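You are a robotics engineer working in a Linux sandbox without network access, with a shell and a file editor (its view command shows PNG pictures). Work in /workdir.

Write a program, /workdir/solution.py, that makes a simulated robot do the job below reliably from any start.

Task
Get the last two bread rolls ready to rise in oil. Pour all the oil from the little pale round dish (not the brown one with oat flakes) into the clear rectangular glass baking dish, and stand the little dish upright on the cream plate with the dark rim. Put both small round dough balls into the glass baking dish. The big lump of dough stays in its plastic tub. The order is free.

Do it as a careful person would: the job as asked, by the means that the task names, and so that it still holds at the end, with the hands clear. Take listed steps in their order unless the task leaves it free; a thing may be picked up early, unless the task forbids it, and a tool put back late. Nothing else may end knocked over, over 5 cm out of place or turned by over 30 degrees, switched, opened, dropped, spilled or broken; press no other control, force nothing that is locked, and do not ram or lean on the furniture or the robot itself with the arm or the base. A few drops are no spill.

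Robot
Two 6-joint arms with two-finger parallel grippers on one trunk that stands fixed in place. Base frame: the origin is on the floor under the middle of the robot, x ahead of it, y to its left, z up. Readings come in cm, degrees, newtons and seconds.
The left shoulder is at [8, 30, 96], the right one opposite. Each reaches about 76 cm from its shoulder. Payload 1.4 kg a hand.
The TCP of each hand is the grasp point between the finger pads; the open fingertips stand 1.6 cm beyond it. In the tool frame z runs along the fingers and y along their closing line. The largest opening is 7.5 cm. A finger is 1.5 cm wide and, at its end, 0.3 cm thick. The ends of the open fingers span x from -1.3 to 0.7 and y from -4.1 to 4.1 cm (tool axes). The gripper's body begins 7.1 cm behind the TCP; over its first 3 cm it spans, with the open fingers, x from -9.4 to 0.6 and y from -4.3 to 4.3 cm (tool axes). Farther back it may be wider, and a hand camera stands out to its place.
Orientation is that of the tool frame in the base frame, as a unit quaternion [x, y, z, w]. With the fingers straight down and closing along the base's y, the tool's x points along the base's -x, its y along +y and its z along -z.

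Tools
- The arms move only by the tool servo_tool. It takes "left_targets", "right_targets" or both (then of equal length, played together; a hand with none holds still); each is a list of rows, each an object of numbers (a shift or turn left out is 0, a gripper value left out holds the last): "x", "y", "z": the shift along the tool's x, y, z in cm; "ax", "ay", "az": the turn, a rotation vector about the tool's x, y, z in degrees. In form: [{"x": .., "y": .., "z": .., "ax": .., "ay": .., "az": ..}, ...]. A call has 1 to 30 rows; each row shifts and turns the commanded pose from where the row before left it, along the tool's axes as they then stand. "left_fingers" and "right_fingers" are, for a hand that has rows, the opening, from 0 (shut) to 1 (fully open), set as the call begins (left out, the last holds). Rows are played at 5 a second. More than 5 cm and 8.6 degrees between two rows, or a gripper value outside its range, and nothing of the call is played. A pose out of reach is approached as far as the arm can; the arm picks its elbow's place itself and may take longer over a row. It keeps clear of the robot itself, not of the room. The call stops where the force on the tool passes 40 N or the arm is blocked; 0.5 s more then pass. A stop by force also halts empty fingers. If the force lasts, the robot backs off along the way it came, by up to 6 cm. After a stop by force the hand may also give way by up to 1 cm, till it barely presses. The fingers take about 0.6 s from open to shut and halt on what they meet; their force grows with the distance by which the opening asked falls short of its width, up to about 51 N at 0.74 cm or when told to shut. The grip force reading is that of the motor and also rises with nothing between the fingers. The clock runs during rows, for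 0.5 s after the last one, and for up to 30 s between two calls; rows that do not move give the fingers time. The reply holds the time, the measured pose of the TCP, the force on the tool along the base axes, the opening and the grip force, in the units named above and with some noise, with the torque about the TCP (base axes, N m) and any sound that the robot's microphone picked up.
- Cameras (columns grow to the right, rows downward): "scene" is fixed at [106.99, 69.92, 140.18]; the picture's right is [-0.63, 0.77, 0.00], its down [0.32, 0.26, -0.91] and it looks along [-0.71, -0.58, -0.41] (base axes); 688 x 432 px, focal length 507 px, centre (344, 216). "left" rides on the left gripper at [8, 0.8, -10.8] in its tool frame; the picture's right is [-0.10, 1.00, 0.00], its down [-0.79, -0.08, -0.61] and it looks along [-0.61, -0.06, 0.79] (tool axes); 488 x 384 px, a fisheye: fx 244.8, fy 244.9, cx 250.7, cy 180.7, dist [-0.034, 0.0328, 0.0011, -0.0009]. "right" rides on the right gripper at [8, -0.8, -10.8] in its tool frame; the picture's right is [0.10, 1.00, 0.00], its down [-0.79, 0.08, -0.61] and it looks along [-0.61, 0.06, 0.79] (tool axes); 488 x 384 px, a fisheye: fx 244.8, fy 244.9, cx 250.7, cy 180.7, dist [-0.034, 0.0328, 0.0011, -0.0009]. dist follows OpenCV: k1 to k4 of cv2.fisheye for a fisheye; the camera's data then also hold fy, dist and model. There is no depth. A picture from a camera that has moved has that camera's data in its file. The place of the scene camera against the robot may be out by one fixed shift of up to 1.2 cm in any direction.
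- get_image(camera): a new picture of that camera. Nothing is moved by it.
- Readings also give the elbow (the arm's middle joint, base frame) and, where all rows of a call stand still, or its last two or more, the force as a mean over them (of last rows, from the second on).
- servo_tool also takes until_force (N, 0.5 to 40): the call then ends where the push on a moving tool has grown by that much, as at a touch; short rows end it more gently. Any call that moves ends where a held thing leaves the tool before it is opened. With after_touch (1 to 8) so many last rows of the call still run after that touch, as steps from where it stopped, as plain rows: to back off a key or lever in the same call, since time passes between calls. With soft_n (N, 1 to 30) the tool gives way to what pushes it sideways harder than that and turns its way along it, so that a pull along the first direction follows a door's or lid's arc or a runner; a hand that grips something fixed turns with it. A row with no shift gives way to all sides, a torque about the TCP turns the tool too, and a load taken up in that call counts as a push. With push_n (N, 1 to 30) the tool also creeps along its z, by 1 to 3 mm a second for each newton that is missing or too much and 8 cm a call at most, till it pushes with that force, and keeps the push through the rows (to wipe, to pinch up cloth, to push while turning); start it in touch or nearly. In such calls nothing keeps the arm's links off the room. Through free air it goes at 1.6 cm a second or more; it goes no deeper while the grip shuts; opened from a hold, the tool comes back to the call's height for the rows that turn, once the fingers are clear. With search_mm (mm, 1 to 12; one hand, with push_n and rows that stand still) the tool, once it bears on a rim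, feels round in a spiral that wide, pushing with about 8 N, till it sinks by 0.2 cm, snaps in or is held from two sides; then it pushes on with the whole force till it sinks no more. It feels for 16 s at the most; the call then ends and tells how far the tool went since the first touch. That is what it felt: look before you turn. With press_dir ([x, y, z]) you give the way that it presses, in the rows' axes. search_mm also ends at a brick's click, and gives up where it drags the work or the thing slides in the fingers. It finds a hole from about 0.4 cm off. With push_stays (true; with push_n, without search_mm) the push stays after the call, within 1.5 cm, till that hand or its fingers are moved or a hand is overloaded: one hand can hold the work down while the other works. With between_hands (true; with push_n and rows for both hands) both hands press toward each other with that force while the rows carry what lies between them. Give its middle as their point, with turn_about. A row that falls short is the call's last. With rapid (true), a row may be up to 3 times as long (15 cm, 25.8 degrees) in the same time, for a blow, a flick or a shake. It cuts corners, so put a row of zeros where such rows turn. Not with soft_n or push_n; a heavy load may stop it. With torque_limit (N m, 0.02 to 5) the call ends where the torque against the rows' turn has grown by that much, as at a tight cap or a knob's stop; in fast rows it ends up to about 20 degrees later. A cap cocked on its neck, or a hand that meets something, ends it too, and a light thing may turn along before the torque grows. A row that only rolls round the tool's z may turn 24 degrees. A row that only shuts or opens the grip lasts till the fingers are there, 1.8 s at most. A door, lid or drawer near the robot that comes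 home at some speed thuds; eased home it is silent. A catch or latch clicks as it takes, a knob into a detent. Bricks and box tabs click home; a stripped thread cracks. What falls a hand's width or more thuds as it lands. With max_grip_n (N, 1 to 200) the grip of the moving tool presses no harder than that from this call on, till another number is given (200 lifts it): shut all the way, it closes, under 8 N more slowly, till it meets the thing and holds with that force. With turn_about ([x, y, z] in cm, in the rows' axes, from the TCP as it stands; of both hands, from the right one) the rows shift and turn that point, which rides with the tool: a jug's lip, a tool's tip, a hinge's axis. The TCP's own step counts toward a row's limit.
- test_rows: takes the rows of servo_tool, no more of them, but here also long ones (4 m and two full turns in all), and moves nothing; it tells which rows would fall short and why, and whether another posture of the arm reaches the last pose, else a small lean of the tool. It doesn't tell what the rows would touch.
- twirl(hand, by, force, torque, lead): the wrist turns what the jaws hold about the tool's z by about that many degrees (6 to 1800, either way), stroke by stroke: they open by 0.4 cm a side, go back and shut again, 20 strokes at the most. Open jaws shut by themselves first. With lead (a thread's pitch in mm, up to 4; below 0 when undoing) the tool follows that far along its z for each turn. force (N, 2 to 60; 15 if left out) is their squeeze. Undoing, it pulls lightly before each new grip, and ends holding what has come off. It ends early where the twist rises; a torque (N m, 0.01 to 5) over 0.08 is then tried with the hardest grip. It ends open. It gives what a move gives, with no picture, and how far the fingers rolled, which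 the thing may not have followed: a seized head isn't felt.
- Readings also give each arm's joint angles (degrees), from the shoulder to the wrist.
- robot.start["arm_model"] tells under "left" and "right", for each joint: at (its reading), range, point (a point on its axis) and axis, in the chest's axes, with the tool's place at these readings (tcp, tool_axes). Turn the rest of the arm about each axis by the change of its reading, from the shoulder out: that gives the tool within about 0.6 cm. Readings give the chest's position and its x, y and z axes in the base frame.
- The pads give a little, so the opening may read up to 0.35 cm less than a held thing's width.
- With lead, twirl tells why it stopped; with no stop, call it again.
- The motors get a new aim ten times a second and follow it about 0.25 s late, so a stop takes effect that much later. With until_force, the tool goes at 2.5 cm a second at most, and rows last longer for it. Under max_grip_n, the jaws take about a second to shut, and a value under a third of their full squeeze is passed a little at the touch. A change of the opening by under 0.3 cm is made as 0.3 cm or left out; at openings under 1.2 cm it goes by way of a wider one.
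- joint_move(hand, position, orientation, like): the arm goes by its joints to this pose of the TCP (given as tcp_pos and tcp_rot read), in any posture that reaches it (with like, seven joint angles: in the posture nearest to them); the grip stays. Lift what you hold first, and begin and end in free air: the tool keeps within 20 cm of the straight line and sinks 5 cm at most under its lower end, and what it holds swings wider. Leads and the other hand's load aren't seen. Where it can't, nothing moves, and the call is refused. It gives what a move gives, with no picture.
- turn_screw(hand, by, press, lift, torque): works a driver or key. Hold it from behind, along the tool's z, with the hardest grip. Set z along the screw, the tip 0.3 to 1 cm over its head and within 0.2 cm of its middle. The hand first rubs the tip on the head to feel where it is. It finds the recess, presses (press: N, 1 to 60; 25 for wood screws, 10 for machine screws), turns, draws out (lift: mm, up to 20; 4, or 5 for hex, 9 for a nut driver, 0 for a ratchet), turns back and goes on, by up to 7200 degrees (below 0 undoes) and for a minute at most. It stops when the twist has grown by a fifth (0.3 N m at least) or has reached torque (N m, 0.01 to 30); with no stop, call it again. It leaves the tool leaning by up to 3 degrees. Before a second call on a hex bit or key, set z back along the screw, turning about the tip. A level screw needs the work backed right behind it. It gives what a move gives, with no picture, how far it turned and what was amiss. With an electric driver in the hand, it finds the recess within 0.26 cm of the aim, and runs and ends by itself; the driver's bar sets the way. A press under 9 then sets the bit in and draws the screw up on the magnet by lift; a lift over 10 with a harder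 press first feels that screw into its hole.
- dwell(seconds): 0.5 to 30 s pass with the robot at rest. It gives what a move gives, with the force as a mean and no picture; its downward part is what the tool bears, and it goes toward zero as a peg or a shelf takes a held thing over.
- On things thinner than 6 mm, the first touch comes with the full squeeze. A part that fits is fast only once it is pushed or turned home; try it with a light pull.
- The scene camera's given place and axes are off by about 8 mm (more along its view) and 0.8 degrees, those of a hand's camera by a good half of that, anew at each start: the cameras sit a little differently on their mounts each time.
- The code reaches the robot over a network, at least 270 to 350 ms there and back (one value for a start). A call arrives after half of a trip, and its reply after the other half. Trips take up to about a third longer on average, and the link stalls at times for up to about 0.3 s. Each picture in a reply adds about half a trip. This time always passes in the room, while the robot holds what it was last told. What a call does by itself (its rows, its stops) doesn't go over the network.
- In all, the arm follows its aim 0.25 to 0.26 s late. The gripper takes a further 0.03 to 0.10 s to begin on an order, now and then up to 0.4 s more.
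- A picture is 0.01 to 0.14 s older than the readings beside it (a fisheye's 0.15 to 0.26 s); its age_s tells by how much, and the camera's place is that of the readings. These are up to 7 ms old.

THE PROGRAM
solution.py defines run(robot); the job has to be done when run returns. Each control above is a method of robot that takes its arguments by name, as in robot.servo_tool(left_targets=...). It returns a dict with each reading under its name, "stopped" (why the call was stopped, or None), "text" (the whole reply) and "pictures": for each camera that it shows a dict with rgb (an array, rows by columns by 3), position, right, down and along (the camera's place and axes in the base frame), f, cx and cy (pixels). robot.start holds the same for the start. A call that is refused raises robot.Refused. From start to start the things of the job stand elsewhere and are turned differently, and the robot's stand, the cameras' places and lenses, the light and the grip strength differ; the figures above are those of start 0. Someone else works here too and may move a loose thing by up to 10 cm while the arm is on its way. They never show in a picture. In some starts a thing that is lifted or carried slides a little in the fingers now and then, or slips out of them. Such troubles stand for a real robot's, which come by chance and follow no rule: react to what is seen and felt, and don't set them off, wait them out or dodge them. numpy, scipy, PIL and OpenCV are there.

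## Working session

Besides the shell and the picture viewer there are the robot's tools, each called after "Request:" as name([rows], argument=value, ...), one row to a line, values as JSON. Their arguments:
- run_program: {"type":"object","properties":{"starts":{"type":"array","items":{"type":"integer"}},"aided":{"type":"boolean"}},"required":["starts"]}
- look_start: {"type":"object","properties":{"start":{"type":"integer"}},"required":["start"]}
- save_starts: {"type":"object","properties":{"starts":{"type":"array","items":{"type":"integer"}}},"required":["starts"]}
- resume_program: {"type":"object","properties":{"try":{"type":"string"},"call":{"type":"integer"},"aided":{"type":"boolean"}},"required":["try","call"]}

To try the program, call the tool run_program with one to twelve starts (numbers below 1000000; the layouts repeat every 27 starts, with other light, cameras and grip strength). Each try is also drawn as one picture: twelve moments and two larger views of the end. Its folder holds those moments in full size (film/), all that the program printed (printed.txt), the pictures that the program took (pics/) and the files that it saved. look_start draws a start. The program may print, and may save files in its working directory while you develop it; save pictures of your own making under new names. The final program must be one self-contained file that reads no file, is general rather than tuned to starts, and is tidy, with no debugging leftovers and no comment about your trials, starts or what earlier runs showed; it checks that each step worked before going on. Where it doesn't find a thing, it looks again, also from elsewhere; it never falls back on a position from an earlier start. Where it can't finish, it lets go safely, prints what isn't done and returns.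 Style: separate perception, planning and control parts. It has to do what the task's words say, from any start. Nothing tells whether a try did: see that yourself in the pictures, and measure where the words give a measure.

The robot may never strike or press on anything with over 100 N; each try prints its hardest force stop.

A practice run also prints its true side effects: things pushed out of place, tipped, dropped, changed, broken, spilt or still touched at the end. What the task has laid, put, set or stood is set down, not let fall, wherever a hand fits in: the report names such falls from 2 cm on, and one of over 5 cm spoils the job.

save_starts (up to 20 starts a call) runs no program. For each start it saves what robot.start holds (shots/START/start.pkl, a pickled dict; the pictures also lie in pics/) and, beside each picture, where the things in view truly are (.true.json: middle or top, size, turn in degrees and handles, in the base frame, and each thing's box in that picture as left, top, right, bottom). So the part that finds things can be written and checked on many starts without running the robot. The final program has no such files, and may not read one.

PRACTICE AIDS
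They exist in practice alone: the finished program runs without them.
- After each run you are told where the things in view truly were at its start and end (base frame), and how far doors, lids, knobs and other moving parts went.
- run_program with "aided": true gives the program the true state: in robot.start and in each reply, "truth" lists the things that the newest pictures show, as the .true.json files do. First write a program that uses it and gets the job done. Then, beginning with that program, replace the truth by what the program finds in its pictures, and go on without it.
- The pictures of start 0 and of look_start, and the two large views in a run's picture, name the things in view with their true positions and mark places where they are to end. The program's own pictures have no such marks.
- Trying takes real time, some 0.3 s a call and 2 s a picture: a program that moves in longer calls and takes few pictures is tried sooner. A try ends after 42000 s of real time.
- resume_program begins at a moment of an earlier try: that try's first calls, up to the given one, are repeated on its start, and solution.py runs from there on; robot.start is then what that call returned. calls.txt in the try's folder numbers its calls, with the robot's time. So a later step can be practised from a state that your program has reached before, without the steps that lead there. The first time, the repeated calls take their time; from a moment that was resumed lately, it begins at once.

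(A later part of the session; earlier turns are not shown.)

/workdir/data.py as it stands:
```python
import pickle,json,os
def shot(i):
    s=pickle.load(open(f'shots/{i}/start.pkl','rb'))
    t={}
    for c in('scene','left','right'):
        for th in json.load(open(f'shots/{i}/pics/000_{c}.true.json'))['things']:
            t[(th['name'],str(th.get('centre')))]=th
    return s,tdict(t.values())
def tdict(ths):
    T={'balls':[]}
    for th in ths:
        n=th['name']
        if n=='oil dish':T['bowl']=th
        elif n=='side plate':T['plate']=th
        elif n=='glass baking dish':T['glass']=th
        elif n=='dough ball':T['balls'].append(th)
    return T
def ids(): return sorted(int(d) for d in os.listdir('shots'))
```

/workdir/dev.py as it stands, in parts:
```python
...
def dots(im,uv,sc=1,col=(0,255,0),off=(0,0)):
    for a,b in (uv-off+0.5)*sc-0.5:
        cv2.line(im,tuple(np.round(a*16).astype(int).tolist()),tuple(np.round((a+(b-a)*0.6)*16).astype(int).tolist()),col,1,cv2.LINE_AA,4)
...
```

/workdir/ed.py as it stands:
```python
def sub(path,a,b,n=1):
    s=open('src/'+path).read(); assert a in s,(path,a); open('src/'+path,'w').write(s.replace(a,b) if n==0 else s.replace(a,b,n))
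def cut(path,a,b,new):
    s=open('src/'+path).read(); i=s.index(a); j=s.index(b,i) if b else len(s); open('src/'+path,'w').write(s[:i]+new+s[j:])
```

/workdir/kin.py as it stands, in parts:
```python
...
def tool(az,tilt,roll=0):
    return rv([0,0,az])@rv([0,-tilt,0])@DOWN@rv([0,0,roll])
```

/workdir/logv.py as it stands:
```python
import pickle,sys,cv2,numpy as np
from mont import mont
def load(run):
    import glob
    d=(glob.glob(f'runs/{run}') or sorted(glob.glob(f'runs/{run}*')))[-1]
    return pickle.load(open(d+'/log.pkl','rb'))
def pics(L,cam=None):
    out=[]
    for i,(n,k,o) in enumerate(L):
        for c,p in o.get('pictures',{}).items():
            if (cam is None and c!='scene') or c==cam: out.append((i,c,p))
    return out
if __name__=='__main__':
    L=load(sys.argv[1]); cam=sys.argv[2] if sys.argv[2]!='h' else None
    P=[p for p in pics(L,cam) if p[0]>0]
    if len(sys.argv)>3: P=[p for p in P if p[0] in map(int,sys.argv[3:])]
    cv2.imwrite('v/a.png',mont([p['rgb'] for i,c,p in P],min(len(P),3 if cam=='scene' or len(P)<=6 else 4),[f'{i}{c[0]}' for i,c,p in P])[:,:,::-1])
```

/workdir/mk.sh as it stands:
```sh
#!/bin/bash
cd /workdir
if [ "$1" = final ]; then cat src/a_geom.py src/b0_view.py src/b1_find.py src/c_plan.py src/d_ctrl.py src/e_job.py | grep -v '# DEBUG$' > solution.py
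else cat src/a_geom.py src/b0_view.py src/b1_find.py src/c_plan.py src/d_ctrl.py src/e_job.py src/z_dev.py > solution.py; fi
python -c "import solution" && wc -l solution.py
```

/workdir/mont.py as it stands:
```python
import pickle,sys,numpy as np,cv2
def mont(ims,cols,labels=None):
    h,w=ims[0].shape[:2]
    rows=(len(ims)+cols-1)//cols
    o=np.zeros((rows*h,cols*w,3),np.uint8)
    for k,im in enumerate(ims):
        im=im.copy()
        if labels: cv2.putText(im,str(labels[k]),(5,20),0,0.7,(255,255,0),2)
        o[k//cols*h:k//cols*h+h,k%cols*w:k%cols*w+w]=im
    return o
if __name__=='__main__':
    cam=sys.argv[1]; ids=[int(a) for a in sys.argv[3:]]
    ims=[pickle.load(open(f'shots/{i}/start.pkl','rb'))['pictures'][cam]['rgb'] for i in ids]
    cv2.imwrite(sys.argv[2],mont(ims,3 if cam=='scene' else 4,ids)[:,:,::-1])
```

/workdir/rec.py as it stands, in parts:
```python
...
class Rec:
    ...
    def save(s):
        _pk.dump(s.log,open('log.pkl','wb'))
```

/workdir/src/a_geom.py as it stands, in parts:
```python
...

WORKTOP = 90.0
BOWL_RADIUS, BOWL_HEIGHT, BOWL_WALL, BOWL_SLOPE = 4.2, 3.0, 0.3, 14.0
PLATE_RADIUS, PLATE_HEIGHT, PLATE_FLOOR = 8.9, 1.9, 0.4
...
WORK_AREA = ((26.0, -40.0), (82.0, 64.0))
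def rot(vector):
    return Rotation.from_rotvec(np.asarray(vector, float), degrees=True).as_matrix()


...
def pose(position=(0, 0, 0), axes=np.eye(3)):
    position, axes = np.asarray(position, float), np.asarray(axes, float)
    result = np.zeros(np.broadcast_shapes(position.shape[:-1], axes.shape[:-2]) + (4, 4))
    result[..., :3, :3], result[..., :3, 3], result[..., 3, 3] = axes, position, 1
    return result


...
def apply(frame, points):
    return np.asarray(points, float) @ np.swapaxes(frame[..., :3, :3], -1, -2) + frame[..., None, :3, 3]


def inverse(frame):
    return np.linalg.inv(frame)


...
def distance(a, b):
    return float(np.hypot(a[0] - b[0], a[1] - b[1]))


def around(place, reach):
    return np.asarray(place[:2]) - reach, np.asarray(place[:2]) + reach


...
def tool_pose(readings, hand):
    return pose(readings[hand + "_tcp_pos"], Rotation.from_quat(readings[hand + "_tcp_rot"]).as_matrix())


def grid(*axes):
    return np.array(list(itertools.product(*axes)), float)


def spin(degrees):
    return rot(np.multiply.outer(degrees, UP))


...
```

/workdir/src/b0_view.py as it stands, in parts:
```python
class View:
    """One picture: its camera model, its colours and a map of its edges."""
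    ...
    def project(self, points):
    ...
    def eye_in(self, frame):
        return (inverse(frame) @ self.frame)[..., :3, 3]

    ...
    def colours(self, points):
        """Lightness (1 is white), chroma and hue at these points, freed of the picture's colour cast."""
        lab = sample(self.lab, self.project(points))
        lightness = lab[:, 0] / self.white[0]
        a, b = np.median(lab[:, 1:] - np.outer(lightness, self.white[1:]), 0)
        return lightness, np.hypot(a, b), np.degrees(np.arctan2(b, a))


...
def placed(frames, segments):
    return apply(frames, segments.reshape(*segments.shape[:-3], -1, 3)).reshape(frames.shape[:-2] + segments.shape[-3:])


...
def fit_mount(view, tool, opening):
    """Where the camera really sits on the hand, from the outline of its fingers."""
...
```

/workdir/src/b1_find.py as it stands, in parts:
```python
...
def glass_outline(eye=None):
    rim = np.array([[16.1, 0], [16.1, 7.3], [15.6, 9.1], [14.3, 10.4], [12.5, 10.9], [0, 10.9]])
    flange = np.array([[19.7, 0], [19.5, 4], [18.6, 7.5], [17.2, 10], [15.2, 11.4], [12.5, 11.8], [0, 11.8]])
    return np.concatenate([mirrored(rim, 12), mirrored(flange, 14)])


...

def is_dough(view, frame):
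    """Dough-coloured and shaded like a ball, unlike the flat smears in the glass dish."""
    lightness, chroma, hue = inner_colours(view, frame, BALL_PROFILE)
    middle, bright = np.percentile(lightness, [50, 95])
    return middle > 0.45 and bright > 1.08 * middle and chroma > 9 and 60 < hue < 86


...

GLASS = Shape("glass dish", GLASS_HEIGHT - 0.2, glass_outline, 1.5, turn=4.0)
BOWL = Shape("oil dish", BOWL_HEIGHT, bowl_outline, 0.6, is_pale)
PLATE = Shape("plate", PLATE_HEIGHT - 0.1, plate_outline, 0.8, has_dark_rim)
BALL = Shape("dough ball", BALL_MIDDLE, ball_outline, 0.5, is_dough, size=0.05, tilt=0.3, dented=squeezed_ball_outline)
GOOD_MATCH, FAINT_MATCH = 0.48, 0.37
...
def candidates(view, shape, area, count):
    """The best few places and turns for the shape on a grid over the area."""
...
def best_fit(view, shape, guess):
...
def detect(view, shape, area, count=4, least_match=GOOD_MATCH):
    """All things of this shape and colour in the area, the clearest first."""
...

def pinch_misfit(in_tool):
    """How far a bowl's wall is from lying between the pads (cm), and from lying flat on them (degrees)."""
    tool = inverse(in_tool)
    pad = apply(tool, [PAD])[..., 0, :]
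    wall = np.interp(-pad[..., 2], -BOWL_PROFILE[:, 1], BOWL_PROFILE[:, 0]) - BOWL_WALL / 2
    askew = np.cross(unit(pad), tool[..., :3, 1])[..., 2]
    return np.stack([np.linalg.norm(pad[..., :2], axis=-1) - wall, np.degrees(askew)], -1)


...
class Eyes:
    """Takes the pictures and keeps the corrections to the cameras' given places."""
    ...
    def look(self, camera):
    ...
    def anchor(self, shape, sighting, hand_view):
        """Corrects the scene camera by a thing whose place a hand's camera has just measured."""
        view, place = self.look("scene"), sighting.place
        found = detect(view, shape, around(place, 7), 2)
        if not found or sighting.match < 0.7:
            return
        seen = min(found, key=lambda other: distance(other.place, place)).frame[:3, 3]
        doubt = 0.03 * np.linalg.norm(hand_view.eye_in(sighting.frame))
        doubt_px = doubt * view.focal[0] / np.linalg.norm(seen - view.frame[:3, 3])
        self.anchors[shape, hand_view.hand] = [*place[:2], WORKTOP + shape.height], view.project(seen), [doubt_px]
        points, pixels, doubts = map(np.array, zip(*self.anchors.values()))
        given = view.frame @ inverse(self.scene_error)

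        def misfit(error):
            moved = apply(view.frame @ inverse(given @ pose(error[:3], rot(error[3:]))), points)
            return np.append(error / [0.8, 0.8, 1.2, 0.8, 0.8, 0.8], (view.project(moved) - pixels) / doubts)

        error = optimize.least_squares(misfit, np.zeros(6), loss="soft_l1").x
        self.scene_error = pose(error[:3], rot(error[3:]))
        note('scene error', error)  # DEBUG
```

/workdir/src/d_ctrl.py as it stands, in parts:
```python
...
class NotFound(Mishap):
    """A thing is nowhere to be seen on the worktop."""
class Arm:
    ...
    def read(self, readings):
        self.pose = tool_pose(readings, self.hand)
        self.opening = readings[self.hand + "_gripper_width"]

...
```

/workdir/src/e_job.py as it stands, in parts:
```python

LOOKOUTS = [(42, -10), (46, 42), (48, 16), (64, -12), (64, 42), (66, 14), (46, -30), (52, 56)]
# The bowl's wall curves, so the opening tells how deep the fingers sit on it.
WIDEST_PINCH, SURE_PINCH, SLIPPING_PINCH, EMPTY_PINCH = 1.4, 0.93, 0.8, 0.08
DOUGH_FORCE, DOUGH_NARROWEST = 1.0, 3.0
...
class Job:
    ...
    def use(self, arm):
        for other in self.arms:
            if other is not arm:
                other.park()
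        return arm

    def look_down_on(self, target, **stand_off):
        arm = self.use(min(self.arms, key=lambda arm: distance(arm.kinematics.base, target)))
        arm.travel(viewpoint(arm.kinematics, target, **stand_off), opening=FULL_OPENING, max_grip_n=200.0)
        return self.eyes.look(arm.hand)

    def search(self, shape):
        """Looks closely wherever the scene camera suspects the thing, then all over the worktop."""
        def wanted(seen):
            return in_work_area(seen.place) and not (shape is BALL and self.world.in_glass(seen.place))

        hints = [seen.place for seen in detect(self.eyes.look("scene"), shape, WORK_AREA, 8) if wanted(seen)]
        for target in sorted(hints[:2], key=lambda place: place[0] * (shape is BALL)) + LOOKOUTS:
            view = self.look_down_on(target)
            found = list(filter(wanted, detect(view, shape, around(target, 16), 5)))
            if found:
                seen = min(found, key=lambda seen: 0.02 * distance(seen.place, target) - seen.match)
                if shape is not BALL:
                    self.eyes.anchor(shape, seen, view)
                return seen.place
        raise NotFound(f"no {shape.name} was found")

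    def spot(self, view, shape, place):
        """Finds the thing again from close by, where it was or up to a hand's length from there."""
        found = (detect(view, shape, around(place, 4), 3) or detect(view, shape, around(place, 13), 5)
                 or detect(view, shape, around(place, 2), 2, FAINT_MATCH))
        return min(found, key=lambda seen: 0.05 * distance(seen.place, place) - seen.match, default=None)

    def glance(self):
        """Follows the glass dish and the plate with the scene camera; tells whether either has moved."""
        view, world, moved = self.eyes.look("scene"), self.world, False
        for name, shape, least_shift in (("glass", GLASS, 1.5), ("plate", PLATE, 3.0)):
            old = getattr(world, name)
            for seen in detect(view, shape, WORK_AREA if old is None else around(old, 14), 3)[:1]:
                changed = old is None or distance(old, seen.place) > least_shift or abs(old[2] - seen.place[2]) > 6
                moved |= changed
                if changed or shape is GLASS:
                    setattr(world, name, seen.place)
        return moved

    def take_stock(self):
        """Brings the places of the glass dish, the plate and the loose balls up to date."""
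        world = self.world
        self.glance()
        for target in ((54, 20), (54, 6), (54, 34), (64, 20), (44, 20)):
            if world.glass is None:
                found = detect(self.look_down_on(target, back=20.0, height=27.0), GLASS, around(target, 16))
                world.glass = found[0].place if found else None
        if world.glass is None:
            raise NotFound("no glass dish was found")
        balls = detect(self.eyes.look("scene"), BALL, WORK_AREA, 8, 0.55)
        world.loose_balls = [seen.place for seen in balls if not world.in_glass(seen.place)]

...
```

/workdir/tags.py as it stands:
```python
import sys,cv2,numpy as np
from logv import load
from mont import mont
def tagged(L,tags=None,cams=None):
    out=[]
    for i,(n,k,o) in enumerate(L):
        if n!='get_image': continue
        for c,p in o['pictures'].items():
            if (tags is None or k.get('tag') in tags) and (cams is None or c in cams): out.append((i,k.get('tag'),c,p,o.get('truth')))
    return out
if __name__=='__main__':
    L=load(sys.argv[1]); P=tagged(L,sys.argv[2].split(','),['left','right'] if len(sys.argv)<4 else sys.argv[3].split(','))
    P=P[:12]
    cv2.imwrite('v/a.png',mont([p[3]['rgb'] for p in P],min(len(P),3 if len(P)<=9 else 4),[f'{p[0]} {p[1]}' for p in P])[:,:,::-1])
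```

```bash
cd /workdir; cat dev.py; cat > ev_glass.py <<'E'
import pickle,glob,sys,numpy as np,solution as S,time
from multiprocessing import Pool
S.note=lambda *a:None
def one(p):
    s=pickle.load(open(p,'rb'))
    if isinstance(s,list):
        L=s; pics=[o['pictures']['scene'] for n,k,o in L if n=='get_image' and k['camera']=='scene' and 'glance' in k['tag']][:1]
    else: pics=[s['pictures']['scene']]
    out=''
    for pic in pics:
        V=S.View(pic)
        for g in S.candidates(V,S.GLASS,S.WORK_AREA,4):
            r=S.best_fit(V,S.GLASS,g)
            l,c,h=V.colours(S.apply(r.frame,S.grid(np.linspace(-12,12,7),np.linspace(-7,7,5),[0])))
            out+=' %.2f(%.0f,%.0f L%.2f c%.0f h%.0f)'%(r.match,*r.place[:2],np.median(l),c,h)
    return p.split('/')[1][-12:]+out
if __name__=='__main__':
    ps=sorted(glob.glob('runs/027_*/log.pkl')+glob.glob('runs/034_start100*/log.pkl'))+sorted(glob.glob('shots/*/start.pkl'))[::4]
    with Pool(2) as P: print('\n'.join(P.map(one,ps)))
E
time python ev_glass.py; python -c "
from PIL import Image
Image.open('runs/027_start688880/pics/009_scene.png').resize((1032,648),Image.LANCZOS).save('v/a.png')"
```

```text
import numpy as np,cv2,glob,pickle,sys
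np.set_printoptions(precision=2,suppress=True,linewidth=200)
from logv import load
from tags import tagged
from mont import mont
from data import tdict,shot
def build(*names):
    g={}
    import sys,types
    m=types.ModuleType('sol'); sys.modules['sol']=m
    exec('\n'.join(open(f'src/{n}.py').read() for n in names),m.__dict__)
    return m
def frames(pat,tags=None,cams=None):
    """yields dict per picture with the last readings"""
    for d in sorted(glob.glob(f'runs/{pat}')):
        try: L=pickle.load(open(d+'/log.pkl','rb'))
        except FileNotFoundError: continue
        last=L[0][2]; T={'balls':[]}
        for i,(n,k,o) in enumerate(L):
            if n in('servo_tool','dwell','joint_move'): last=o
            if n!='get_image': continue
            t=tdict(o.get('truth') or [])
            T=dict(T,**{a:b for a,b in t.items() if a!='balls' or len(b)==2})
            for c,p in o['pictures'].items():
                if (tags is None or k.get('tag') in tags) and (cams is None or c in cams):
                    yield dict(run=d[5:],i=i,tag=k.get('tag'),cam=c,pic=p,T=T,read=last,name=d.split('start')[1]+' '+str(k.get('tag'))+' '+c[0])
def tcp(S,f,hand=None):
    from scipy.spatial.transform import Rotation
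    h=hand or f['cam']
    return S.pose(f['read'][h+'_tcp_pos'],Rotation.from_quat(f['read'][h+'_tcp_rot']).as_matrix())
def dots(im,uv,sc=1,col=(0,255,0),off=(0,0)):
    for a,b in (uv-off+0.5)*sc-0.5:
        cv2.line(im,tuple(np.round(a*16).astype(int).tolist()),tuple(np.round((a+(b-a)*0.6)*16).astype(int).tolist()),col,1,cv2.LINE_AA,4)
def crop(rgb,uvs,size=150,sc=3,cols=((0,255,0),(255,0,0),(0,255,255))):
    c=uvs[0].reshape(-1,2); c=(c.min(0)+c.max(0))/2
    o=np.round(c-size/2).astype(int)
    im=cv2.warpAffine(rgb,np.float32([[sc,0,-o[0]*sc+(sc-1)/2],[0,sc,-o[1]*sc+(sc-1)/2]]),(int(size*sc),int(size*sc)),flags=cv2.INTER_CUBIC)
    for uv,col in zip(uvs,cols): dots(im,uv,sc,col,o)
    return im
def show(ims,cols,labels=None,name='a'): cv2.imwrite(f'v/{name}.png',mont(ims,cols,labels)[:,:,::-1])
_start159004 0.66(58,22 L0.64 c12 h69) 0.50(85,-10 L0.52 c25 h-91) 0.66(58,22 L0.64 c12 h69) 0.49(90,-22 L0.54 c14 h-91)
_start250313 0.70(56,23 L0.53 c11 h67) 0.70(56,23 L0.53 c11 h68) 0.70(56,23 L0.53 c11 h67) 0.54(84,-36 L0.67 c0 h7)
7_start31999 0.62(52,15 L0.65 c8 h69) 0.65(49,15 L0.62 c9 h69) 0.62(52,15 L0.65 c8 h69) 0.41(52,-43 L0.48 c16 h66)
_start366781 0.63(58,16 L0.54 c9 h68) 0.63(58,16 L0.54 c9 h68) 0.63(58,16 L0.54 c9 h68) 0.63(58,16 L0.54 c9 h68)
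_start447212 0.79(57,21 L0.55 c10 h66) 0.79(57,21 L0.56 c10 h66) 0.79(57,21 L0.56 c10 h66) 0.38(57,47 L0.59 c14 h65)
_start512001 0.72(50,31 L0.51 c11 h65) 0.50(79,-2 L0.41 c21 h-93) 0.47(82,-2 L0.41 c21 h-92) 0.51(53,31 L0.53 c11 h65)
_start688880 0.59(82,-9 L0.45 c20 h-92) 0.53(53,29 L0.58 c16 h71) 0.51(76,-31 L0.80 c5 h82) 0.59(82,-9 L0.44 c20 h-92)
27_start7342 0.72(56,19 L0.72 c8 h70) 0.72(56,19 L0.72 c8 h70) 0.72(56,19 L0.72 c8 h70) 0.33(56,50 L0.53 c15 h69)
7_start73422 0.66(52,24 L0.59 c9 h67) 0.47(54,-24 L0.50 c16 h66) 0.47(54,-24 L0.50 c16 h66) 0.66(52,24 L0.59 c9 h67)
_start820555 0.66(55,21 L0.56 c10 h69) 0.66(55,21 L0.56 c10 h69) 0.41(55,52 L0.50 c17 h68) 0.66(55,21 L0.56 c10 h69)
_start904117 0.74(49,22 L0.62 c7 h69) 0.74(49,22 L0.62 c7 h69) 0.74(49,22 L0.62 c7 h69) 0.35(57,50 L0.51 c15 h68)
_start999001 0.75(57,27 L0.52 c10 h69) 0.75(57,27 L0.52 c10 h69) 0.75(57,27 L0.52 c10 h69) 0.36(55,55 L0.50 c17 h70)
34_start1001 0.61(53,30 L0.58 c16 h70) 0.53(82,-8 L0.46 c20 h-91) 0.50(76,-30 L0.83 c5 h85) 0.53(82,-8 L0.46 c20 h-91)
34_start1002 0.77(44,22 L0.55 c8 h70) 0.77(44,22 L0.55 c8 h70) 0.45(50,52 L0.52 c15 h69) 0.45(50,52 L0.52 c15 h69)
34_start1003 0.76(54,14 L0.57 c8 h67) 0.76(54,14 L0.57 c8 h67) 0.41(60,-33 L0.48 c17 h66) 0.41(60,-33 L0.48 c17 h67)
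34_start1004 0.75(48,27 L0.64 c8 h68) 0.75(48,27 L0.64 c8 h69) 0.38(52,-24 L0.48 c15 h67) 0.38(52,-24 L0.48 c15 h67)
34_start1005 0.64(43,27 L0.54 c8 h69) 0.64(43,27 L0.53 c8 h69) 0.64(43,27 L0.54 c8 h69) 0.40(51,57 L0.50 c15 h69)
34_start1006 0.73(52,15 L0.60 c11 h69) 0.73(52,15 L0.60 c11 h69) 0.73(52,15 L0.59 c11 h69) 0.40(56,42 L0.63 c16 h67)
0 0.73(51,30 L0.60 c9 h70) 0.73(51,30 L0.60 c9 h70) 0.40(51,-23 L0.44 c16 h68) 0.73(51,30 L0.60 c9 h70)
12 0.70(54,15 L0.62 c10 h68) 0.70(54,15 L0.62 c10 h68) 0.70(54,15 L0.62 c10 h68) 0.35(55,-38 L0.52 c16 h66)
16 0.54(52,26 L0.52 c14 h70) 0.54(52,26 L0.52 c14 h70) 0.46(54,27 L0.56 c15 h70) 0.54(76,-40 L0.75 c1 h73)
2 0.62(52,28 L0.50 c11 h67) 0.53(55,28 L0.52 c11 h67) 0.41(84,-12 L0.42 c22 h-92) 0.62(52,28 L0.49 c11 h67)
23 0.72(54,23 L0.51 c9 h74) 0.72(54,23 L0.51 c9 h74) 0.54(58,23 L0.51 c9 h73) 0.72(54,23 L0.51 c9 h74)
27 0.60(51,29 L0.55 c11 h68) 0.60(51,29 L0.55 c11 h68) 0.60(51,29 L0.55 c11 h68) 0.44(48,-26 L0.42 c16 h67)
30 0.82(46,21 L0.55 c6 h65) 0.82(46,21 L0.55 c6 h65) 0.82(46,21 L0.55 c6 h65) 0.82(46,21 L0.55 c6 h65)
34 0.82(54,15 L0.51 c8 h64) 0.82(54,15 L0.51 c8 h64) 0.82(54,15 L0.51 c8 h64) 0.82(54,15 L0.51 c8 h64)
38 0.77(54,19 L0.51 c9 h69) 0.77(54,19 L0.51 c9 h69) 0.42(55,45 L0.54 c13 h67) 0.77(54,19 L0.51 c9 h69)
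6 0.69(54,20 L0.47 c9 h66) 0.48(55,-25 L0.44 c14 h68) 0.47(55,-25 L0.44 c14 h68) 0.56(56,20 L0.49 c9 h67)
real	0m18.454s
user	0m28.107s
sys	0m3.701s
```

View /workdir/v/a.png

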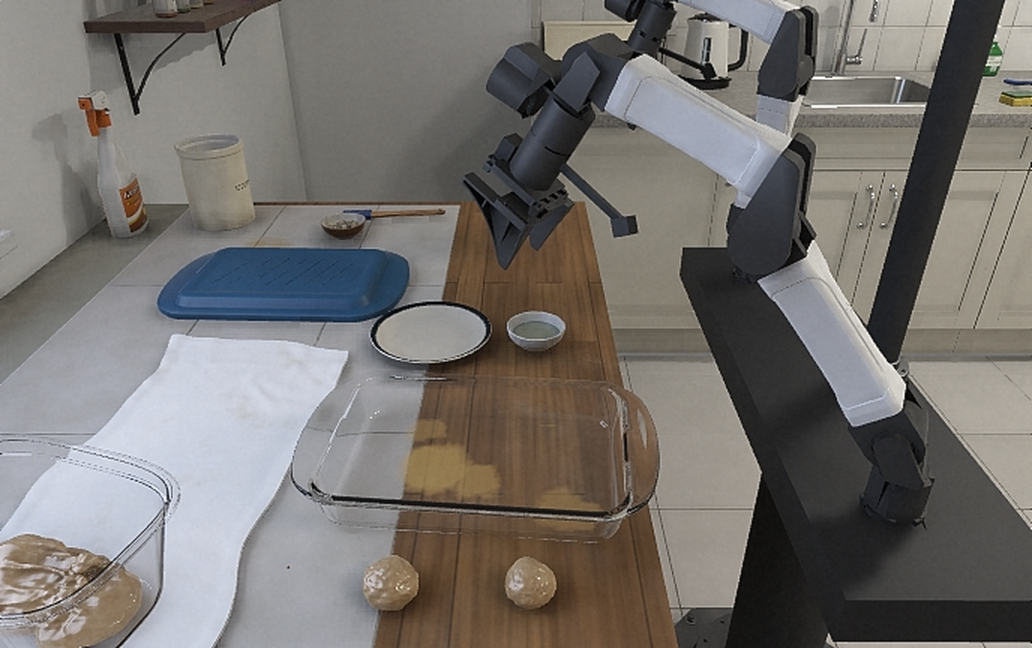

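```bash
cd /workdir; grep -nE "detect glass|scene error|pour \[|detect (plate|oil dish) scene" runs/034_start1005/dbg.txt | cut -c1-170 | head -24; grep -E "PIC.*glance" runs/034_start1005/dbg.txt | grep -oE "glass [^|]*" | uniq -c; python - <<'E'
import pickle,numpy as np,solution as S
from dev import dots
import cv2
S.note=lambda *a:None
L=pickle.load(open('runs/034_start1005/log.pkl','rb'))
pic=[o['pictures']['scene'] for n,k,o in L if n=='get_image' and k['camera']=='scene' and 'glance' in k['tag']][0]
V=S.View(pic); im=cv2.resize(V.rgb,None,fx=1.5,fy=1.5,interpolation=cv2.INTER_CUBIC)
dots(im,V.project(S.placed(S.pose([52.9,20.3,95.3],S.spin(-6.)),S.glass_outline())),1.5,(255,0,0))
cv2.imwrite('v/a.png',im[:,:,::-1]); print(pic['position'],pic['f'])
E
```

```text
4:detect plate scene [('0.57c', [56.5, -0.3, 0.0]), ('0.57c', [56.5, -0.3, 0.0]), ('0.49c', [50.0, 27.6, 0.0]), ('0.42c', [37.1, 28.6, 0.0])]
9:detect plate scene [('0.57c', [55.8, -0.8, 0.0]), ('0.56c', [56.5, -0.3, 0.0])]
11:detect oil dish scene [('0.54*', [35.2, -6.7, 0.0]), ('0.54', [35.2, -6.7, 0.0]), ('0.48c', [44.2, 23.7, 0.0]), ('0.45c', [55.1, 38.1, 0.0])]
16:detect oil dish scene [('0.53*', [35.2, -6.7, 0.0]), ('0.53', [35.2, -6.7, 0.0])]
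17:scene error [-0.23  0.54 -0.23 -1.48 -0.4  -0.05]
19:detect glass dish scene [('0.76*', [51.1, 20.7, -5.4]), ('0.76', [51.1, 20.7, -5.3]), ('0.46', [55.0, 49.7, -89.0])]
20:detect plate scene [('0.91*', [60.6, -4.8, 0.0]), ('0.91', [60.6, -4.8, 0.0]), ('0.91', [60.6, -4.8, 0.0])]
29:detect oil dish scene [('0.69*', [41.2, -11.1, 0.0]), ('0.69', [41.2, -11.1, 0.0])]
30:scene error [-0.03  0.57 -0.18 -1.78 -0.06 -0.1 ]
32:detect glass dish scene [('0.76*', [52.3, 20.5, -5.8]), ('0.76', [52.3, 20.5, -5.9]), ('0.76', [52.3, 20.5, -5.8])]
33:detect plate scene [('0.87*', [61.6, -4.8, 0.0]), ('0.87', [61.6, -4.8, 0.0]), ('0.87', [61.6, -4.8, 0.0])]
57:detect glass dish scene [('0.75*', [52.3, 20.5, -5.7]), ('0.75', [52.3, 20.5, -5.7]), ('0.75', [52.3, 20.5, -5.7])]
58:detect plate scene [('0.87*', [61.6, -4.8, 0.0]), ('0.87', [61.6, -4.7, 0.0]), ('0.87', [61.6, -4.8, 0.0])]
59:pour [ 57.3   20.01  28.98 -11.02 -95.  ] 9.028925363657779
65:detect glass dish scene [('0.68*', [52.3, 20.5, -5.7]), ('0.68', [52.3, 20.5, -5.7]), ('0.68', [52.3, 20.5, -5.7])]
66:detect plate scene [('0.88*', [61.6, -4.7, 0.0]), ('0.88', [61.6, -4.7, 0.0]), ('0.88', [61.6, -4.7, 0.0])]
77:detect glass dish scene [('0.67*', [52.4, 20.5, -5.9]), ('0.67', [52.4, 20.5, -5.9]), ('0.67', [52.4, 20.5, -5.9])]
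78:detect plate scene [('0.87*', [61.6, -4.7, 0.0]), ('0.87', [61.6, -4.7, 0.0]), ('0.87', [61.6, -4.7, 0.0])]
81:detect glass dish scene [('0.53*', [52.3, 20.6, -6.6]), ('0.42', [56.9, 28.3, -87.7]), ('0.37', [57.3, 26.4, -85.6])]
82:detect plate scene [('0.87*', [61.6, -4.7, 0.0]), ('0.87', [61.6, -4.7, 0.0]), ('0.87', [61.6, -4.7, 0.0])]
89:detect glass dish scene [('0.48*', [51.9, 20.1, -2.2]), ('0.40', [56.9, 28.4, -87.5]), ('0.34', [57.7, 26.3, -83.9])]
90:detect plate scene [('0.73*', [61.6, -4.8, 0.0]), ('0.73', [61.6, -4.8, 0.0]), ('0.73', [61.6, -4.7, 0.0])]
      7 glass [52.9, 20.3, 92.7]
[116.23 -44.94 131.68] 520.5
```

View /workdir/v/a.png

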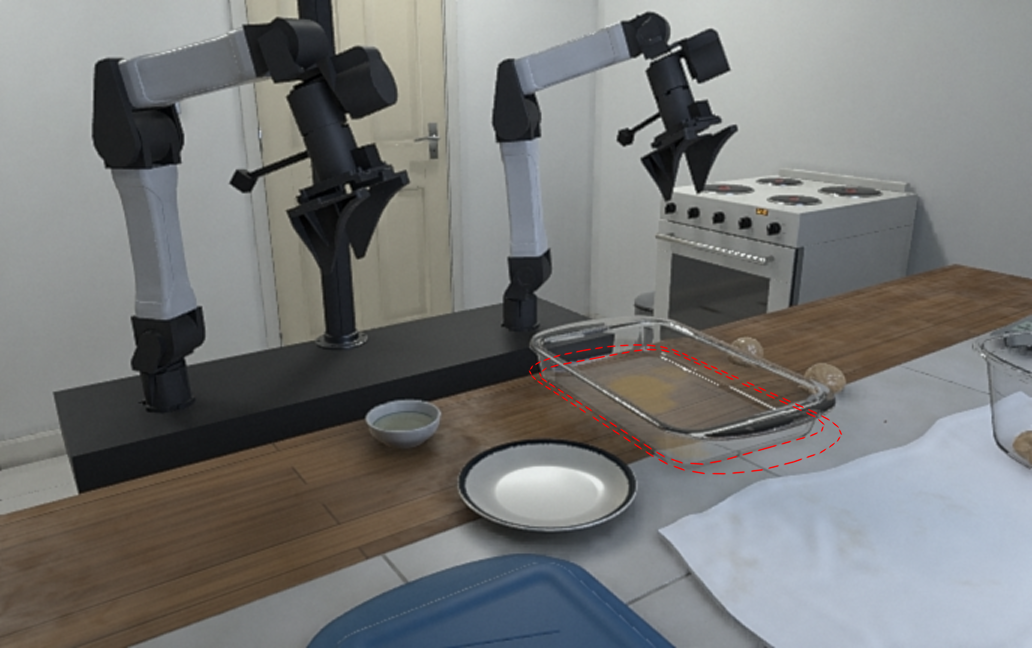

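```bash
cd /workdir; cat data.py | head -40; cat > ev_glass2.py <<'E'
import pickle,glob,sys,numpy as np,solution as S,time
from multiprocessing import Pool
S.note=lambda *a:None
def hv(s,h,pic):
    T=S.tool_pose(s,h); V=S.View(s['pictures'][h]); n,m=S.inverse(T)@V.frame,S.fit_mount(V,T,s[h+'_gripper_width'])
    V=S.View(pic); V.hand=h; V.tool=V.frame@S.inverse(n); V.frame=V.tool@m; return V
def one(p):
    L=pickle.load(open(p,'rb')); s=L[0][2]
    g=[t for t in s['truth'] if t['name']=='glass baking dish'][0]; out=[]
    pics=[('start','left',s['pictures']['left'])]+[(i,k['camera'],o['pictures'][k['camera']]) for i,(n,k,o) in enumerate(L) if n=='get_image' and k['camera']!='scene' and 'look_down' in k['tag']][:2]
    for i,h,pic in pics:
        V=hv(s,h,pic); r=S.detect(V,S.GLASS,S.around(g['centre'],16),4,0.3)
        out.append('%s: '%i+' '.join('%.2f(%.1f,%.1f,%.0f)'%(x.match,*(x.place[:2]-g['centre'][:2]),(x.place[2]-g['yaw']+90)%180-90) for x in r[:2]))
    return p.split('/')[1][-8:]+' '+' | '.join(out)
if __name__=='__main__':
    ps=sorted(glob.glob('runs/034_*/log.pkl')+glob.glob('runs/018_*/log.pkl'))
    with Pool(2) as P: print('\n'.join(P.map(one,ps)))
E
time python ev_glass2.py
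```

```text
import pickle,json,os
def shot(i):
    s=pickle.load(open(f'shots/{i}/start.pkl','rb'))
    t={}
    for c in('scene','left','right'):
        for th in json.load(open(f'shots/{i}/pics/000_{c}.true.json'))['things']:
            t[(th['name'],str(th.get('centre')))]=th
    return s,tdict(t.values())
def tdict(ths):
    T={'balls':[]}
    for th in ths:
        n=th['name']
        if n=='oil dish':T['bowl']=th
        elif n=='side plate':T['plate']=th
        elif n=='glass baking dish':T['glass']=th
        elif n=='dough ball':T['balls'].append(th)
    return T
def ids(): return sorted(int(d) for d in os.listdir('shots'))
_start54 start: 0.40(-0.2,0.3,3) 0.38(17.8,6.7,-85) | 5:  | 10: 
_start55 start: 0.42(17.9,-17.7,-76) 0.37(14.0,-12.7,7) | 5: 0.54(3.4,0.0,3) | 10: 0.45(-0.9,0.6,3) 0.35(6.3,-13.9,68)
_start56 start: 0.32(-2.1,16.0,-85) | 5: 0.43(6.7,-0.9,4) | 9: 0.48(3.6,0.0,5) 0.45(-3.6,-0.0,4)
_start60 start: 0.58(20.3,-24.4,-4) 0.53(18.0,-19.6,10) | 5: 0.65(-0.7,0.1,4) | 9: 0.53(-0.8,0.1,-2)
_start61 start: 0.76(12.8,-8.2,8) 0.71(19.0,-16.6,10) | 5: 0.66(1.1,1.4,-1) | 9: 0.59(0.5,-0.4,-4)
_start63 start: 0.40(0.6,-0.6,-0) | 5: 0.60(-0.2,1.4,1) | 9: 0.47(0.7,2.1,-2)
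_start66 start: 0.77(13.1,-12.3,10) 0.73(5.6,-9.6,1) | 5: 0.65(-0.9,0.2,3) 0.36(10.9,12.9,-5) | 9: 0.55(-1.0,-0.2,2) 0.40(15.6,-8.7,78)
_start68 start: 0.37(10.7,-13.5,-89) | 5: 0.39(4.0,0.0,1) 0.38(16.3,-10.0,-88) | 9: 0.53(1.8,0.7,1) 0.37(17.0,-5.6,-83)
_start70 start: 0.37(-9.5,8.1,-82) 0.36(16.8,-19.4,25) | 5: 0.40(19.8,-9.0,85) 0.35(20.6,-5.1,-86) | 10: 0.53(2.2,-0.9,-3)
_start73 start: 0.77(18.4,-8.3,-36) 0.76(21.2,-15.4,-40) | 5: 0.53(3.3,1.0,3) | 9: 0.55(0.4,-0.4,-0)
_start74 start: 0.50(11.4,-22.2,-9) 0.48(20.1,-17.5,-10) | 5: 0.64(1.6,0.9,-3) | 9: 0.42(3.4,-1.7,-5)
_start77 start: 0.54(13.0,-16.0,-0) | 5: 0.56(5.5,-0.4,-1) | 10: 0.53(2.2,-1.2,-3) 0.44(14.0,10.7,66)
tart1001 start: 0.39(-3.0,3.6,6) 0.34(19.6,-16.8,10) | 5: 0.47(2.6,0.0,4) | 9: 0.53(3.3,0.1,5)
tart1002 start: 0.53(19.9,-18.7,-6) 0.51(0.5,-1.5,1) | 5: 0.59(0.3,0.3,1) | 9: 0.49(-0.5,0.3,-1)
tart1003 start: 0.73(10.5,-7.7,3) 0.70(15.3,-16.3,89) | 5: 0.67(0.1,0.5,3) | 9: 0.50(-0.7,-0.2,2) 0.33(5.2,-14.0,59)
tart1004 start: 0.49(11.6,-18.9,-15) 0.43(1.6,0.3,1) | 5: 0.45(8.3,1.5,1) 0.31(10.9,-11.9,79) | 10: 0.56(0.4,0.6,-3) 0.39(15.0,-12.4,10)
tart1005 start: 0.58(21.1,-25.1,15) 0.56(21.4,-20.2,-86) | 5: 0.53(-0.9,0.1,-0) 0.30(14.7,-7.6,53) | 9: 0.53(-0.1,1.8,4) 0.39(18.0,-0.1,34)
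tart1006 start: 0.73(15.2,-15.3,6) 0.72(11.2,-8.5,10) | 5: 0.67(-1.3,1.1,-5) | 9: 0.54(0.6,-0.9,-1) 0.31(16.7,-0.4,49)
rt250313 start: 0.51(13.7,-17.5,-4) | 5: 0.59(1.8,3.1,-5) 0.57(-2.3,12.5,85) | 9: 0.49(2.1,-1.2,-3) 0.37(16.4,12.1,66)
art31999 start: 0.78(12.4,-9.5,5) 0.75(16.1,-12.6,10) | 5: 0.65(0.2,0.6,3) | 9: 0.49(-0.9,0.2,2) 0.32(11.5,-17.1,-15)
rt820555 start: 0.69(23.2,-24.3,0) 0.62(7.3,-17.9,1) | 5: 0.63(0.2,3.0,6) | 10: 0.56(-0.5,0.2,3)
rt904117 start: 0.49(20.3,-20.6,-8) 0.44(0.2,-0.1,4) | 5: 0.65(1.9,1.2,2) | 9: 0.47(-0.1,1.0,-2)
real	0m46.971s
user	1m23.173s
sys	0m3.551s
```

```bash
cd /workdir; python - <<'E'
from ed import *
sub('b1_find.py','''def is_dough(view, frame):''','''def is_clear(view, frame):
    """The worktop shows through the glass dish; its lid has the same outline but is blue."""
    _, chroma, hue = view.colours(apply(frame, grid(np.linspace(-12, 12, 7), np.linspace(-7, 7, 5), [0])))
    return chroma < 7 or hue > 0


def is_dough(view, frame):''')
sub('b1_find.py','glass_outline, 1.5, turn=4.0)','glass_outline, 1.5, is_clear, turn=4.0)')
sub('b1_find.py','''        view, place = self.look("scene"), sighting.place
        found = detect(view, shape, around(place, 7), 2)
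        if not found or sighting.match < 0.7:
            return
        seen = min(found, key=lambda other: distance(other.place, place)).frame[:3, 3]
        doubt = 0.03 * np.linalg.norm(hand_view.eye_in(sighting.frame))
        doubt_px = doubt * view.focal[0] / np.linalg.norm(seen - view.frame[:3, 3])
        self.anchors[shape, hand_view.hand] = [*place[:2], WORKTOP + shape.height], view.project(seen), [doubt_px]
        points, pixels, doubts = map(np.array, zip(*self.anchors.values()))
        given = view.frame @ inverse(self.scene_error)
''','''        view, point = self.look("scene"), np.array([*sighting.place[:2], WORKTOP + shape.height])
        given, found = view.frame @ inverse(self.scene_error), []
        for pitch in (0.0,) if self.anchors else np.linspace(-2.4, 2.4, 5):
            view.frame = given @ self.scene_error @ pose(axes=rot([pitch, 0, 0]))
            found += [(seen.match, *view.project(seen.frame[:3, 3])) for seen in detect(view, shape, around(point, 6), 2)]
        if not found or sighting.match < 0.7:
            return
        doubt = 0.03 * np.linalg.norm(hand_view.eye_in(sighting.frame))
        doubt_px = doubt * view.focal[0] / np.linalg.norm(point - given[:3, 3])
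        self.anchors[shape, hand_view.hand] = point, max(found)[1:], [doubt_px]
        points, pixels, doubts = map(np.array, zip(*self.anchors.values()))
''')
E
./mk.sh
cat > ev_glass3.py <<'E'
# replays the first two hand looks + anchors of logged runs, then the first glass search
import pickle,glob,sys,re,numpy as np,solution as S,time
from multiprocessing import Pool
S.note=lambda *a:None
def one(p):
    L=pickle.load(open(p,'rb')); s=L[0][2]
    if 'truth' in s: T={t['name']:t for t in s['truth']}
    else: T=None
    class R:
        start=s
        def get_image(self,camera): return self.next
    r=R(); E=S.Eyes(r); out=''; last=None; n_an=0
    for i,(n,k,o) in enumerate(L):
        if n!='get_image': continue
        r.next=o
        if k['camera']!='scene': last=E.look(k['camera']); lasttag=k['tag']
        elif k['tag'].endswith('anchor') and n_an<2:
            shape=(S.PLATE,S.BOWL)[n_an]; n_an+=1
            f=S.detect(last,shape,S.around(T['side plate' if shape is S.PLATE else 'oil dish']['centre'],10) if T else S.WORK_AREA,5)
            if f: a=len(E.anchors); E.anchor(shape,f[0],last); out+=' %s%.2f%s'%(shape.name[0],f[0].match,'+' if len(E.anchors)>a else '-')
        elif 'glance' in k['tag']:
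            t=time.process_time(); f=S.detect(E.look('scene'),S.GLASS,((30,-30),(75,55)),6,0.3); t=time.process_time()-t
            g=T['glass baking dish'] if T else dict(centre=[0,0],yaw=0)
            out+=' '+' '.join('%.2f(%.1f,%.1f,%.0f)'%(x.match,*(x.place[:2]-g['centre'][:2]),(x.place[2]-g['yaw']+90)%180-90) for x in f[:3])+' %.1fs'%t
            break
    return p.split('/')[1][-8:]+out
if __name__=='__main__':
    ps=sorted(sum((glob.glob(f'runs/{a}*/log.pkl') for a in sys.argv[1:]),[]))
    with Pool(2) as P: print('\n'.join(P.map(one,ps)))
E
time python ev_glass3.py 034 018 026 027
```

```text
1343 solution.py
_start54 p0.88+ o0.90+ 0.66(0.5,0.5,-1) 0.47(1.0,-45.4,-90) 0.9s
_start55 p0.90+ o0.91+ 0.73(0.0,0.5,-1) 0.36(0.3,28.4,-90) 0.9s
_start56 p0.90+ o0.90+ 0.71(1.0,-0.3,-2) 0.42(4.2,-53.9,-86) 0.9s
_start60 p0.92+ o0.87+ 0.75(-0.7,0.2,1) 0.47(8.9,-0.8,-0) 0.32(3.5,-51.2,-83) 0.9s
_start61 p0.89+ o0.90+ 0.74(-0.1,0.5,2) 0.36(3.9,28.0,89) 0.8s
_start63 p0.91+ o0.89+ 0.81(0.3,0.4,0) 0.37(-1.0,29.3,-89) 0.8s
_start66 p0.89+ o0.89+ 0.77(-0.3,-1.0,1) 0.47(2.4,-44.6,-89) 0.9s
_start68 p0.91+ o0.89+ 0.74(0.1,0.5,-2) 0.40(-3.6,-49.3,90) 0.9s
_start70 p0.89+ o0.85+ 0.72(0.3,0.2,-2) 0.9s
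_start73 p0.93+ o0.89+ 0.79(0.5,0.2,-0) 0.41(6.1,7.9,-88) 0.38(7.0,27.9,87) 0.8s
_start74 p0.90+ o0.88+ 0.78(-0.4,-0.9,1) 0.40(4.5,-53.0,83) 0.8s
_start77 p0.90+ o0.87+ 0.73(-0.1,0.3,2) 0.34(0.9,28.9,89) 0.8s
_start11 p0.89+ o0.90+ 0.77(0.1,0.7,-1) 0.41(2.8,-48.1,-89) 0.8s
_start22 p0.90+ o0.81+ 0.68(-0.4,0.5,2) 0.37(5.5,33.1,87) 0.36(-6.8,22.0,-0) 0.8s
_start25 p0.89+ o0.85+ 0.70(-0.4,0.6,3) 0.44(1.8,-47.1,88) 0.8s
_start31 p0.93+ o0.89+ 0.76(-0.2,0.8,-0) 0.36(4.1,28.9,90) 0.8s
_start61 p0.88+ o0.89+ 0.75(-0.0,0.4,2) 0.36(4.3,28.1,87) 0.8s
_start63 p0.93+ o0.87+ 0.80(0.2,0.3,0) 0.37(-1.0,29.2,-89) 0.8s
_start70 p0.91+ o0.84+ 0.71(0.2,0.4,-2) 0.8s
_start77 p0.92+ o0.86+ 0.73(-0.1,0.3,2) 0.34(0.8,28.9,89) 0.8s
rt159004 p0.89+ o0.87+ 0.70(56.9,23.3,-2) 0.40(48.9,-16.4,90) 0.8s
rt250313 p0.91+ o0.87+ 0.73(55.6,24.4,1) 0.37(51.8,-22.7,90) 0.8s
art31999 p0.89+ o0.90+ 0.73(52.4,16.8,2) 0.42(58.9,17.1,3) 0.8s
rt366781 p0.91+ o0.90+ 0.74(55.4,15.1,1) 0.44(55.7,-32.8,-89) 0.8s
rt447212 p0.91+ o0.90+ 0.76(56.0,20.7,-0) 0.36(57.1,47.5,88) 0.8s
rt512001 p0.90+ o0.91+ 0.73(51.0,30.6,-1) 0.41(46.8,-16.9,-90) 0.39(75.2,-23.6,-6) 0.8s
rt688880 p0.90+ o0.90+ 0.55(53.2,28.4,-4) 0.51(77.1,-31.1,-3) 0.42(55.3,50.6,-5) 0.9s
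tart7342 p0.91+ o0.87+ 0.67(55.4,20.4,0) 0.33(55.7,51.5,89) 0.8s
art73422 p0.93+ o0.93+ 0.73(51.1,23.9,-2) 0.47(52.3,-24.6,87) 0.9s
rt820555 p0.90+ o0.88+ 0.69(55.6,20.8,1) 0.40(55.3,48.4,89) 0.9s
rt904117 p0.91+ o0.88+ 0.74(50.0,23.5,4) 0.38(56.8,55.9,-89) 0.8s
rt999001 p0.92+ o0.90+ 0.66(56.1,25.0,-1) 0.39(54.4,52.0,89) 0.8s
tart1001 p0.91+ o0.90+ 0.69(0.3,0.0,-2) 0.35(-9.4,1.6,-5) 0.9s
tart1002 p0.91+ o0.87+ 0.81(-0.9,1.1,0) 0.47(5.7,30.6,-87) 0.42(6.1,23.6,-87) 0.9s
tart1003 p0.89+ o0.93+ 0.71(-0.2,-0.2,-0) 0.42(5.1,-48.1,89) 0.30(10.7,-48.2,-88) 0.9s
tart1004 p0.91+ o0.88+ 0.75(-0.8,-0.2,-1) 0.39(4.5,-50.9,75) 0.9s
tart1005 p0.62- o0.82+ 0.76(-2.0,0.9,1) 0.45(1.7,30.1,-83) 0.9s
tart1006 p0.93+ o0.92+ 0.75(-0.0,0.9,-1) 0.36(5.3,27.8,89) 0.9s
rt250313 p0.91+ o0.88+ 0.73(0.6,-0.3,-1) 0.37(-3.1,-47.3,88) 0.9s
art31999 p0.89+ o0.91+ 0.73(-0.1,1.0,-0) 0.43(6.3,1.3,1) 0.30(2.6,-46.7,84) 0.9s
rt820555 p0.89+ o0.87+ 0.69(-0.5,0.9,1) 0.40(-0.7,28.7,89) 1.0s
rt904117 p0.92+ o0.87+ 0.75(-0.1,0.4,-0) 0.37(6.5,28.9,87) 0.9s
real	1m14.782s
user	2m4.280s
sys	0m6.472s
```

```bash
cd /workdir; python - <<'E'
from ed import *
cut('e_job.py','    def glance(self):','        balls = detect(self.eyes.look("scene"), BALL, WORK_AREA, 8, 0.55)','''    def find_glass(self):
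        """Looks with the scene camera, again with both arms out of the way, and last with a hand."""
        found = detect(self.eyes.look("scene"), GLASS, WORK_AREA, 8)
        if not found:
            self.use(None)
            found = detect(self.eyes.look("scene"), GLASS, WORK_AREA, 8)
        for target in GLASS_LOOKOUTS:
            found = found or detect(self.look_down_on(target, back=20.0, height=27.0), GLASS, around(target, 16))
        if not found:
            raise NotFound("no glass dish was found")
        return likeliest(found, np.mean(WORK_AREA, 0), 0.003).place

    def glance(self):
        """Follows the glass dish and the plate with the scene camera; tells whether either has moved."""
        view, world, moved = self.eyes.look("scene"), self.world, False
        for name, shape, least_shift in (("glass", GLASS, 1.5), ("plate", PLATE, 3.0)):
            old = getattr(world, name)
            if old is None:
                continue
            found = detect(view, shape, around(old, 1), 1, FAINT_MATCH) + detect(view, shape, around(old, 14), 3)
            seen = likeliest(found, old, 0.01)
            if seen is not None and seen.match > GOOD_MATCH:
                turned = abs((old[2] - seen.place[2] + 90) % 180 - 90)
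                changed = distance(old, seen.place) > least_shift or turned > 6
                moved |= changed
                if changed or shape is GLASS:
                    setattr(world, name, seen.place)
        return moved

    def take_stock(self):
        """Brings the places of the glass dish, the plate and the loose balls up to date."""
        world = self.world
        if world.glass is None:
            world.glass = self.find_glass()
        else:
            self.glance()
''')
sub('e_job.py','LOOKOUTS = [(42, -10), (46, 42), (48, 16), (64, -12), (64, 42), (66, 14), (46, -30), (52, 56)]\n','''LOOKOUTS = [(42, -10), (46, 42), (48, 16), (64, -12), (64, 42), (66, 14), (46, -30), (52, 56)]
GLASS_LOOKOUTS = [(54, 20), (54, 6), (54, 34), (64, 20), (44, 20)]
''')
sub('e_job.py','seen = min(found, key=lambda seen: 0.02 * distance(seen.place, target) - seen.match)','seen = likeliest(found, target, 0.02)')
sub('e_job.py','return min(found, key=lambda seen: 0.05 * distance(seen.place, place) - seen.match, default=None)','return likeliest(found, place, 0.05)')
sub('b1_find.py','''def pinch_misfit(in_tool):''','''def likeliest(sightings, expected, doubt_per_cm):
    """The clearest sighting, with those far from the expected place marked down; None if there is none."""
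    return max(sightings, key=lambda seen: seen.match - doubt_per_cm * distance(seen.place, expected), default=None)


def pinch_misfit(in_tool):''')
# header and sections
s=open('src/a_geom.py').read()
s='''"""Pours the oil into the glass dish, stands its little dish on the plate and lays both dough balls in the glass.

Perception fits the things' outlines to the edges in a picture, planning picks poses that are in reach and
clear of the dishes, control moves the arms through them, and the job checks each step before the next.
The little oil dish is called the bowl here. Lengths are in cm and angles in degrees, in the base frame.
"""
'''+s.replace('WORKTOP = 90.0\n','''# ======================================== Sizes and geometry ========================================

WORKTOP = 90.0
''')
open('src/a_geom.py','w').write(s)
def head(f,t):
    s=open('src/'+f).read().lstrip('\n')
    bar=' %s '%t; n=(98-len(bar))
    open('src/'+f,'w').write('\n\n# '+'='*(n//2)+bar+'='*(n-n//2)+'\n\n'+('\n' if s.startswith('class') else '')+s)
head('b0_view.py','Perception'); head('c_plan.py','Planning'); head('d_ctrl.py','Control'); head('e_job.py','The job')
E
cat ed.py; sed -n '/def take_stock/,/# The oil/p' src/e_job.py; ./mk.sh; grep -n "^# ===" solution.py; python -m pyflakes solution.py 2>&1 | head
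```

```text
def sub(path,a,b,n=1):
    s=open('src/'+path).read(); assert a in s,(path,a); open('src/'+path,'w').write(s.replace(a,b) if n==0 else s.replace(a,b,n))
def cut(path,a,b,new):
    s=open('src/'+path).read(); i=s.index(a); j=s.index(b,i) if b else len(s); open('src/'+path,'w').write(s[:i]+new+s[j:])
    def take_stock(self):
        """Brings the places of the glass dish, the plate and the loose balls up to date."""
        world = self.world
        if world.glass is None:
            world.glass = self.find_glass()
        else:
            self.glance()
        balls = detect(self.eyes.look("scene"), BALL, WORK_AREA, 8, 0.55)
        world.loose_balls = [seen.place for seen in balls if not world.in_glass(seen.place)]

    # The oil
1381 solution.py
15:# ======================================== Sizes and geometry ========================================
128:# =========================================== Perception ===========================================
529:# ============================================ Planning ============================================
820:# ============================================ Control =============================================
922:# ============================================ The job =============================================
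python3.13: No module named pyflakes
```

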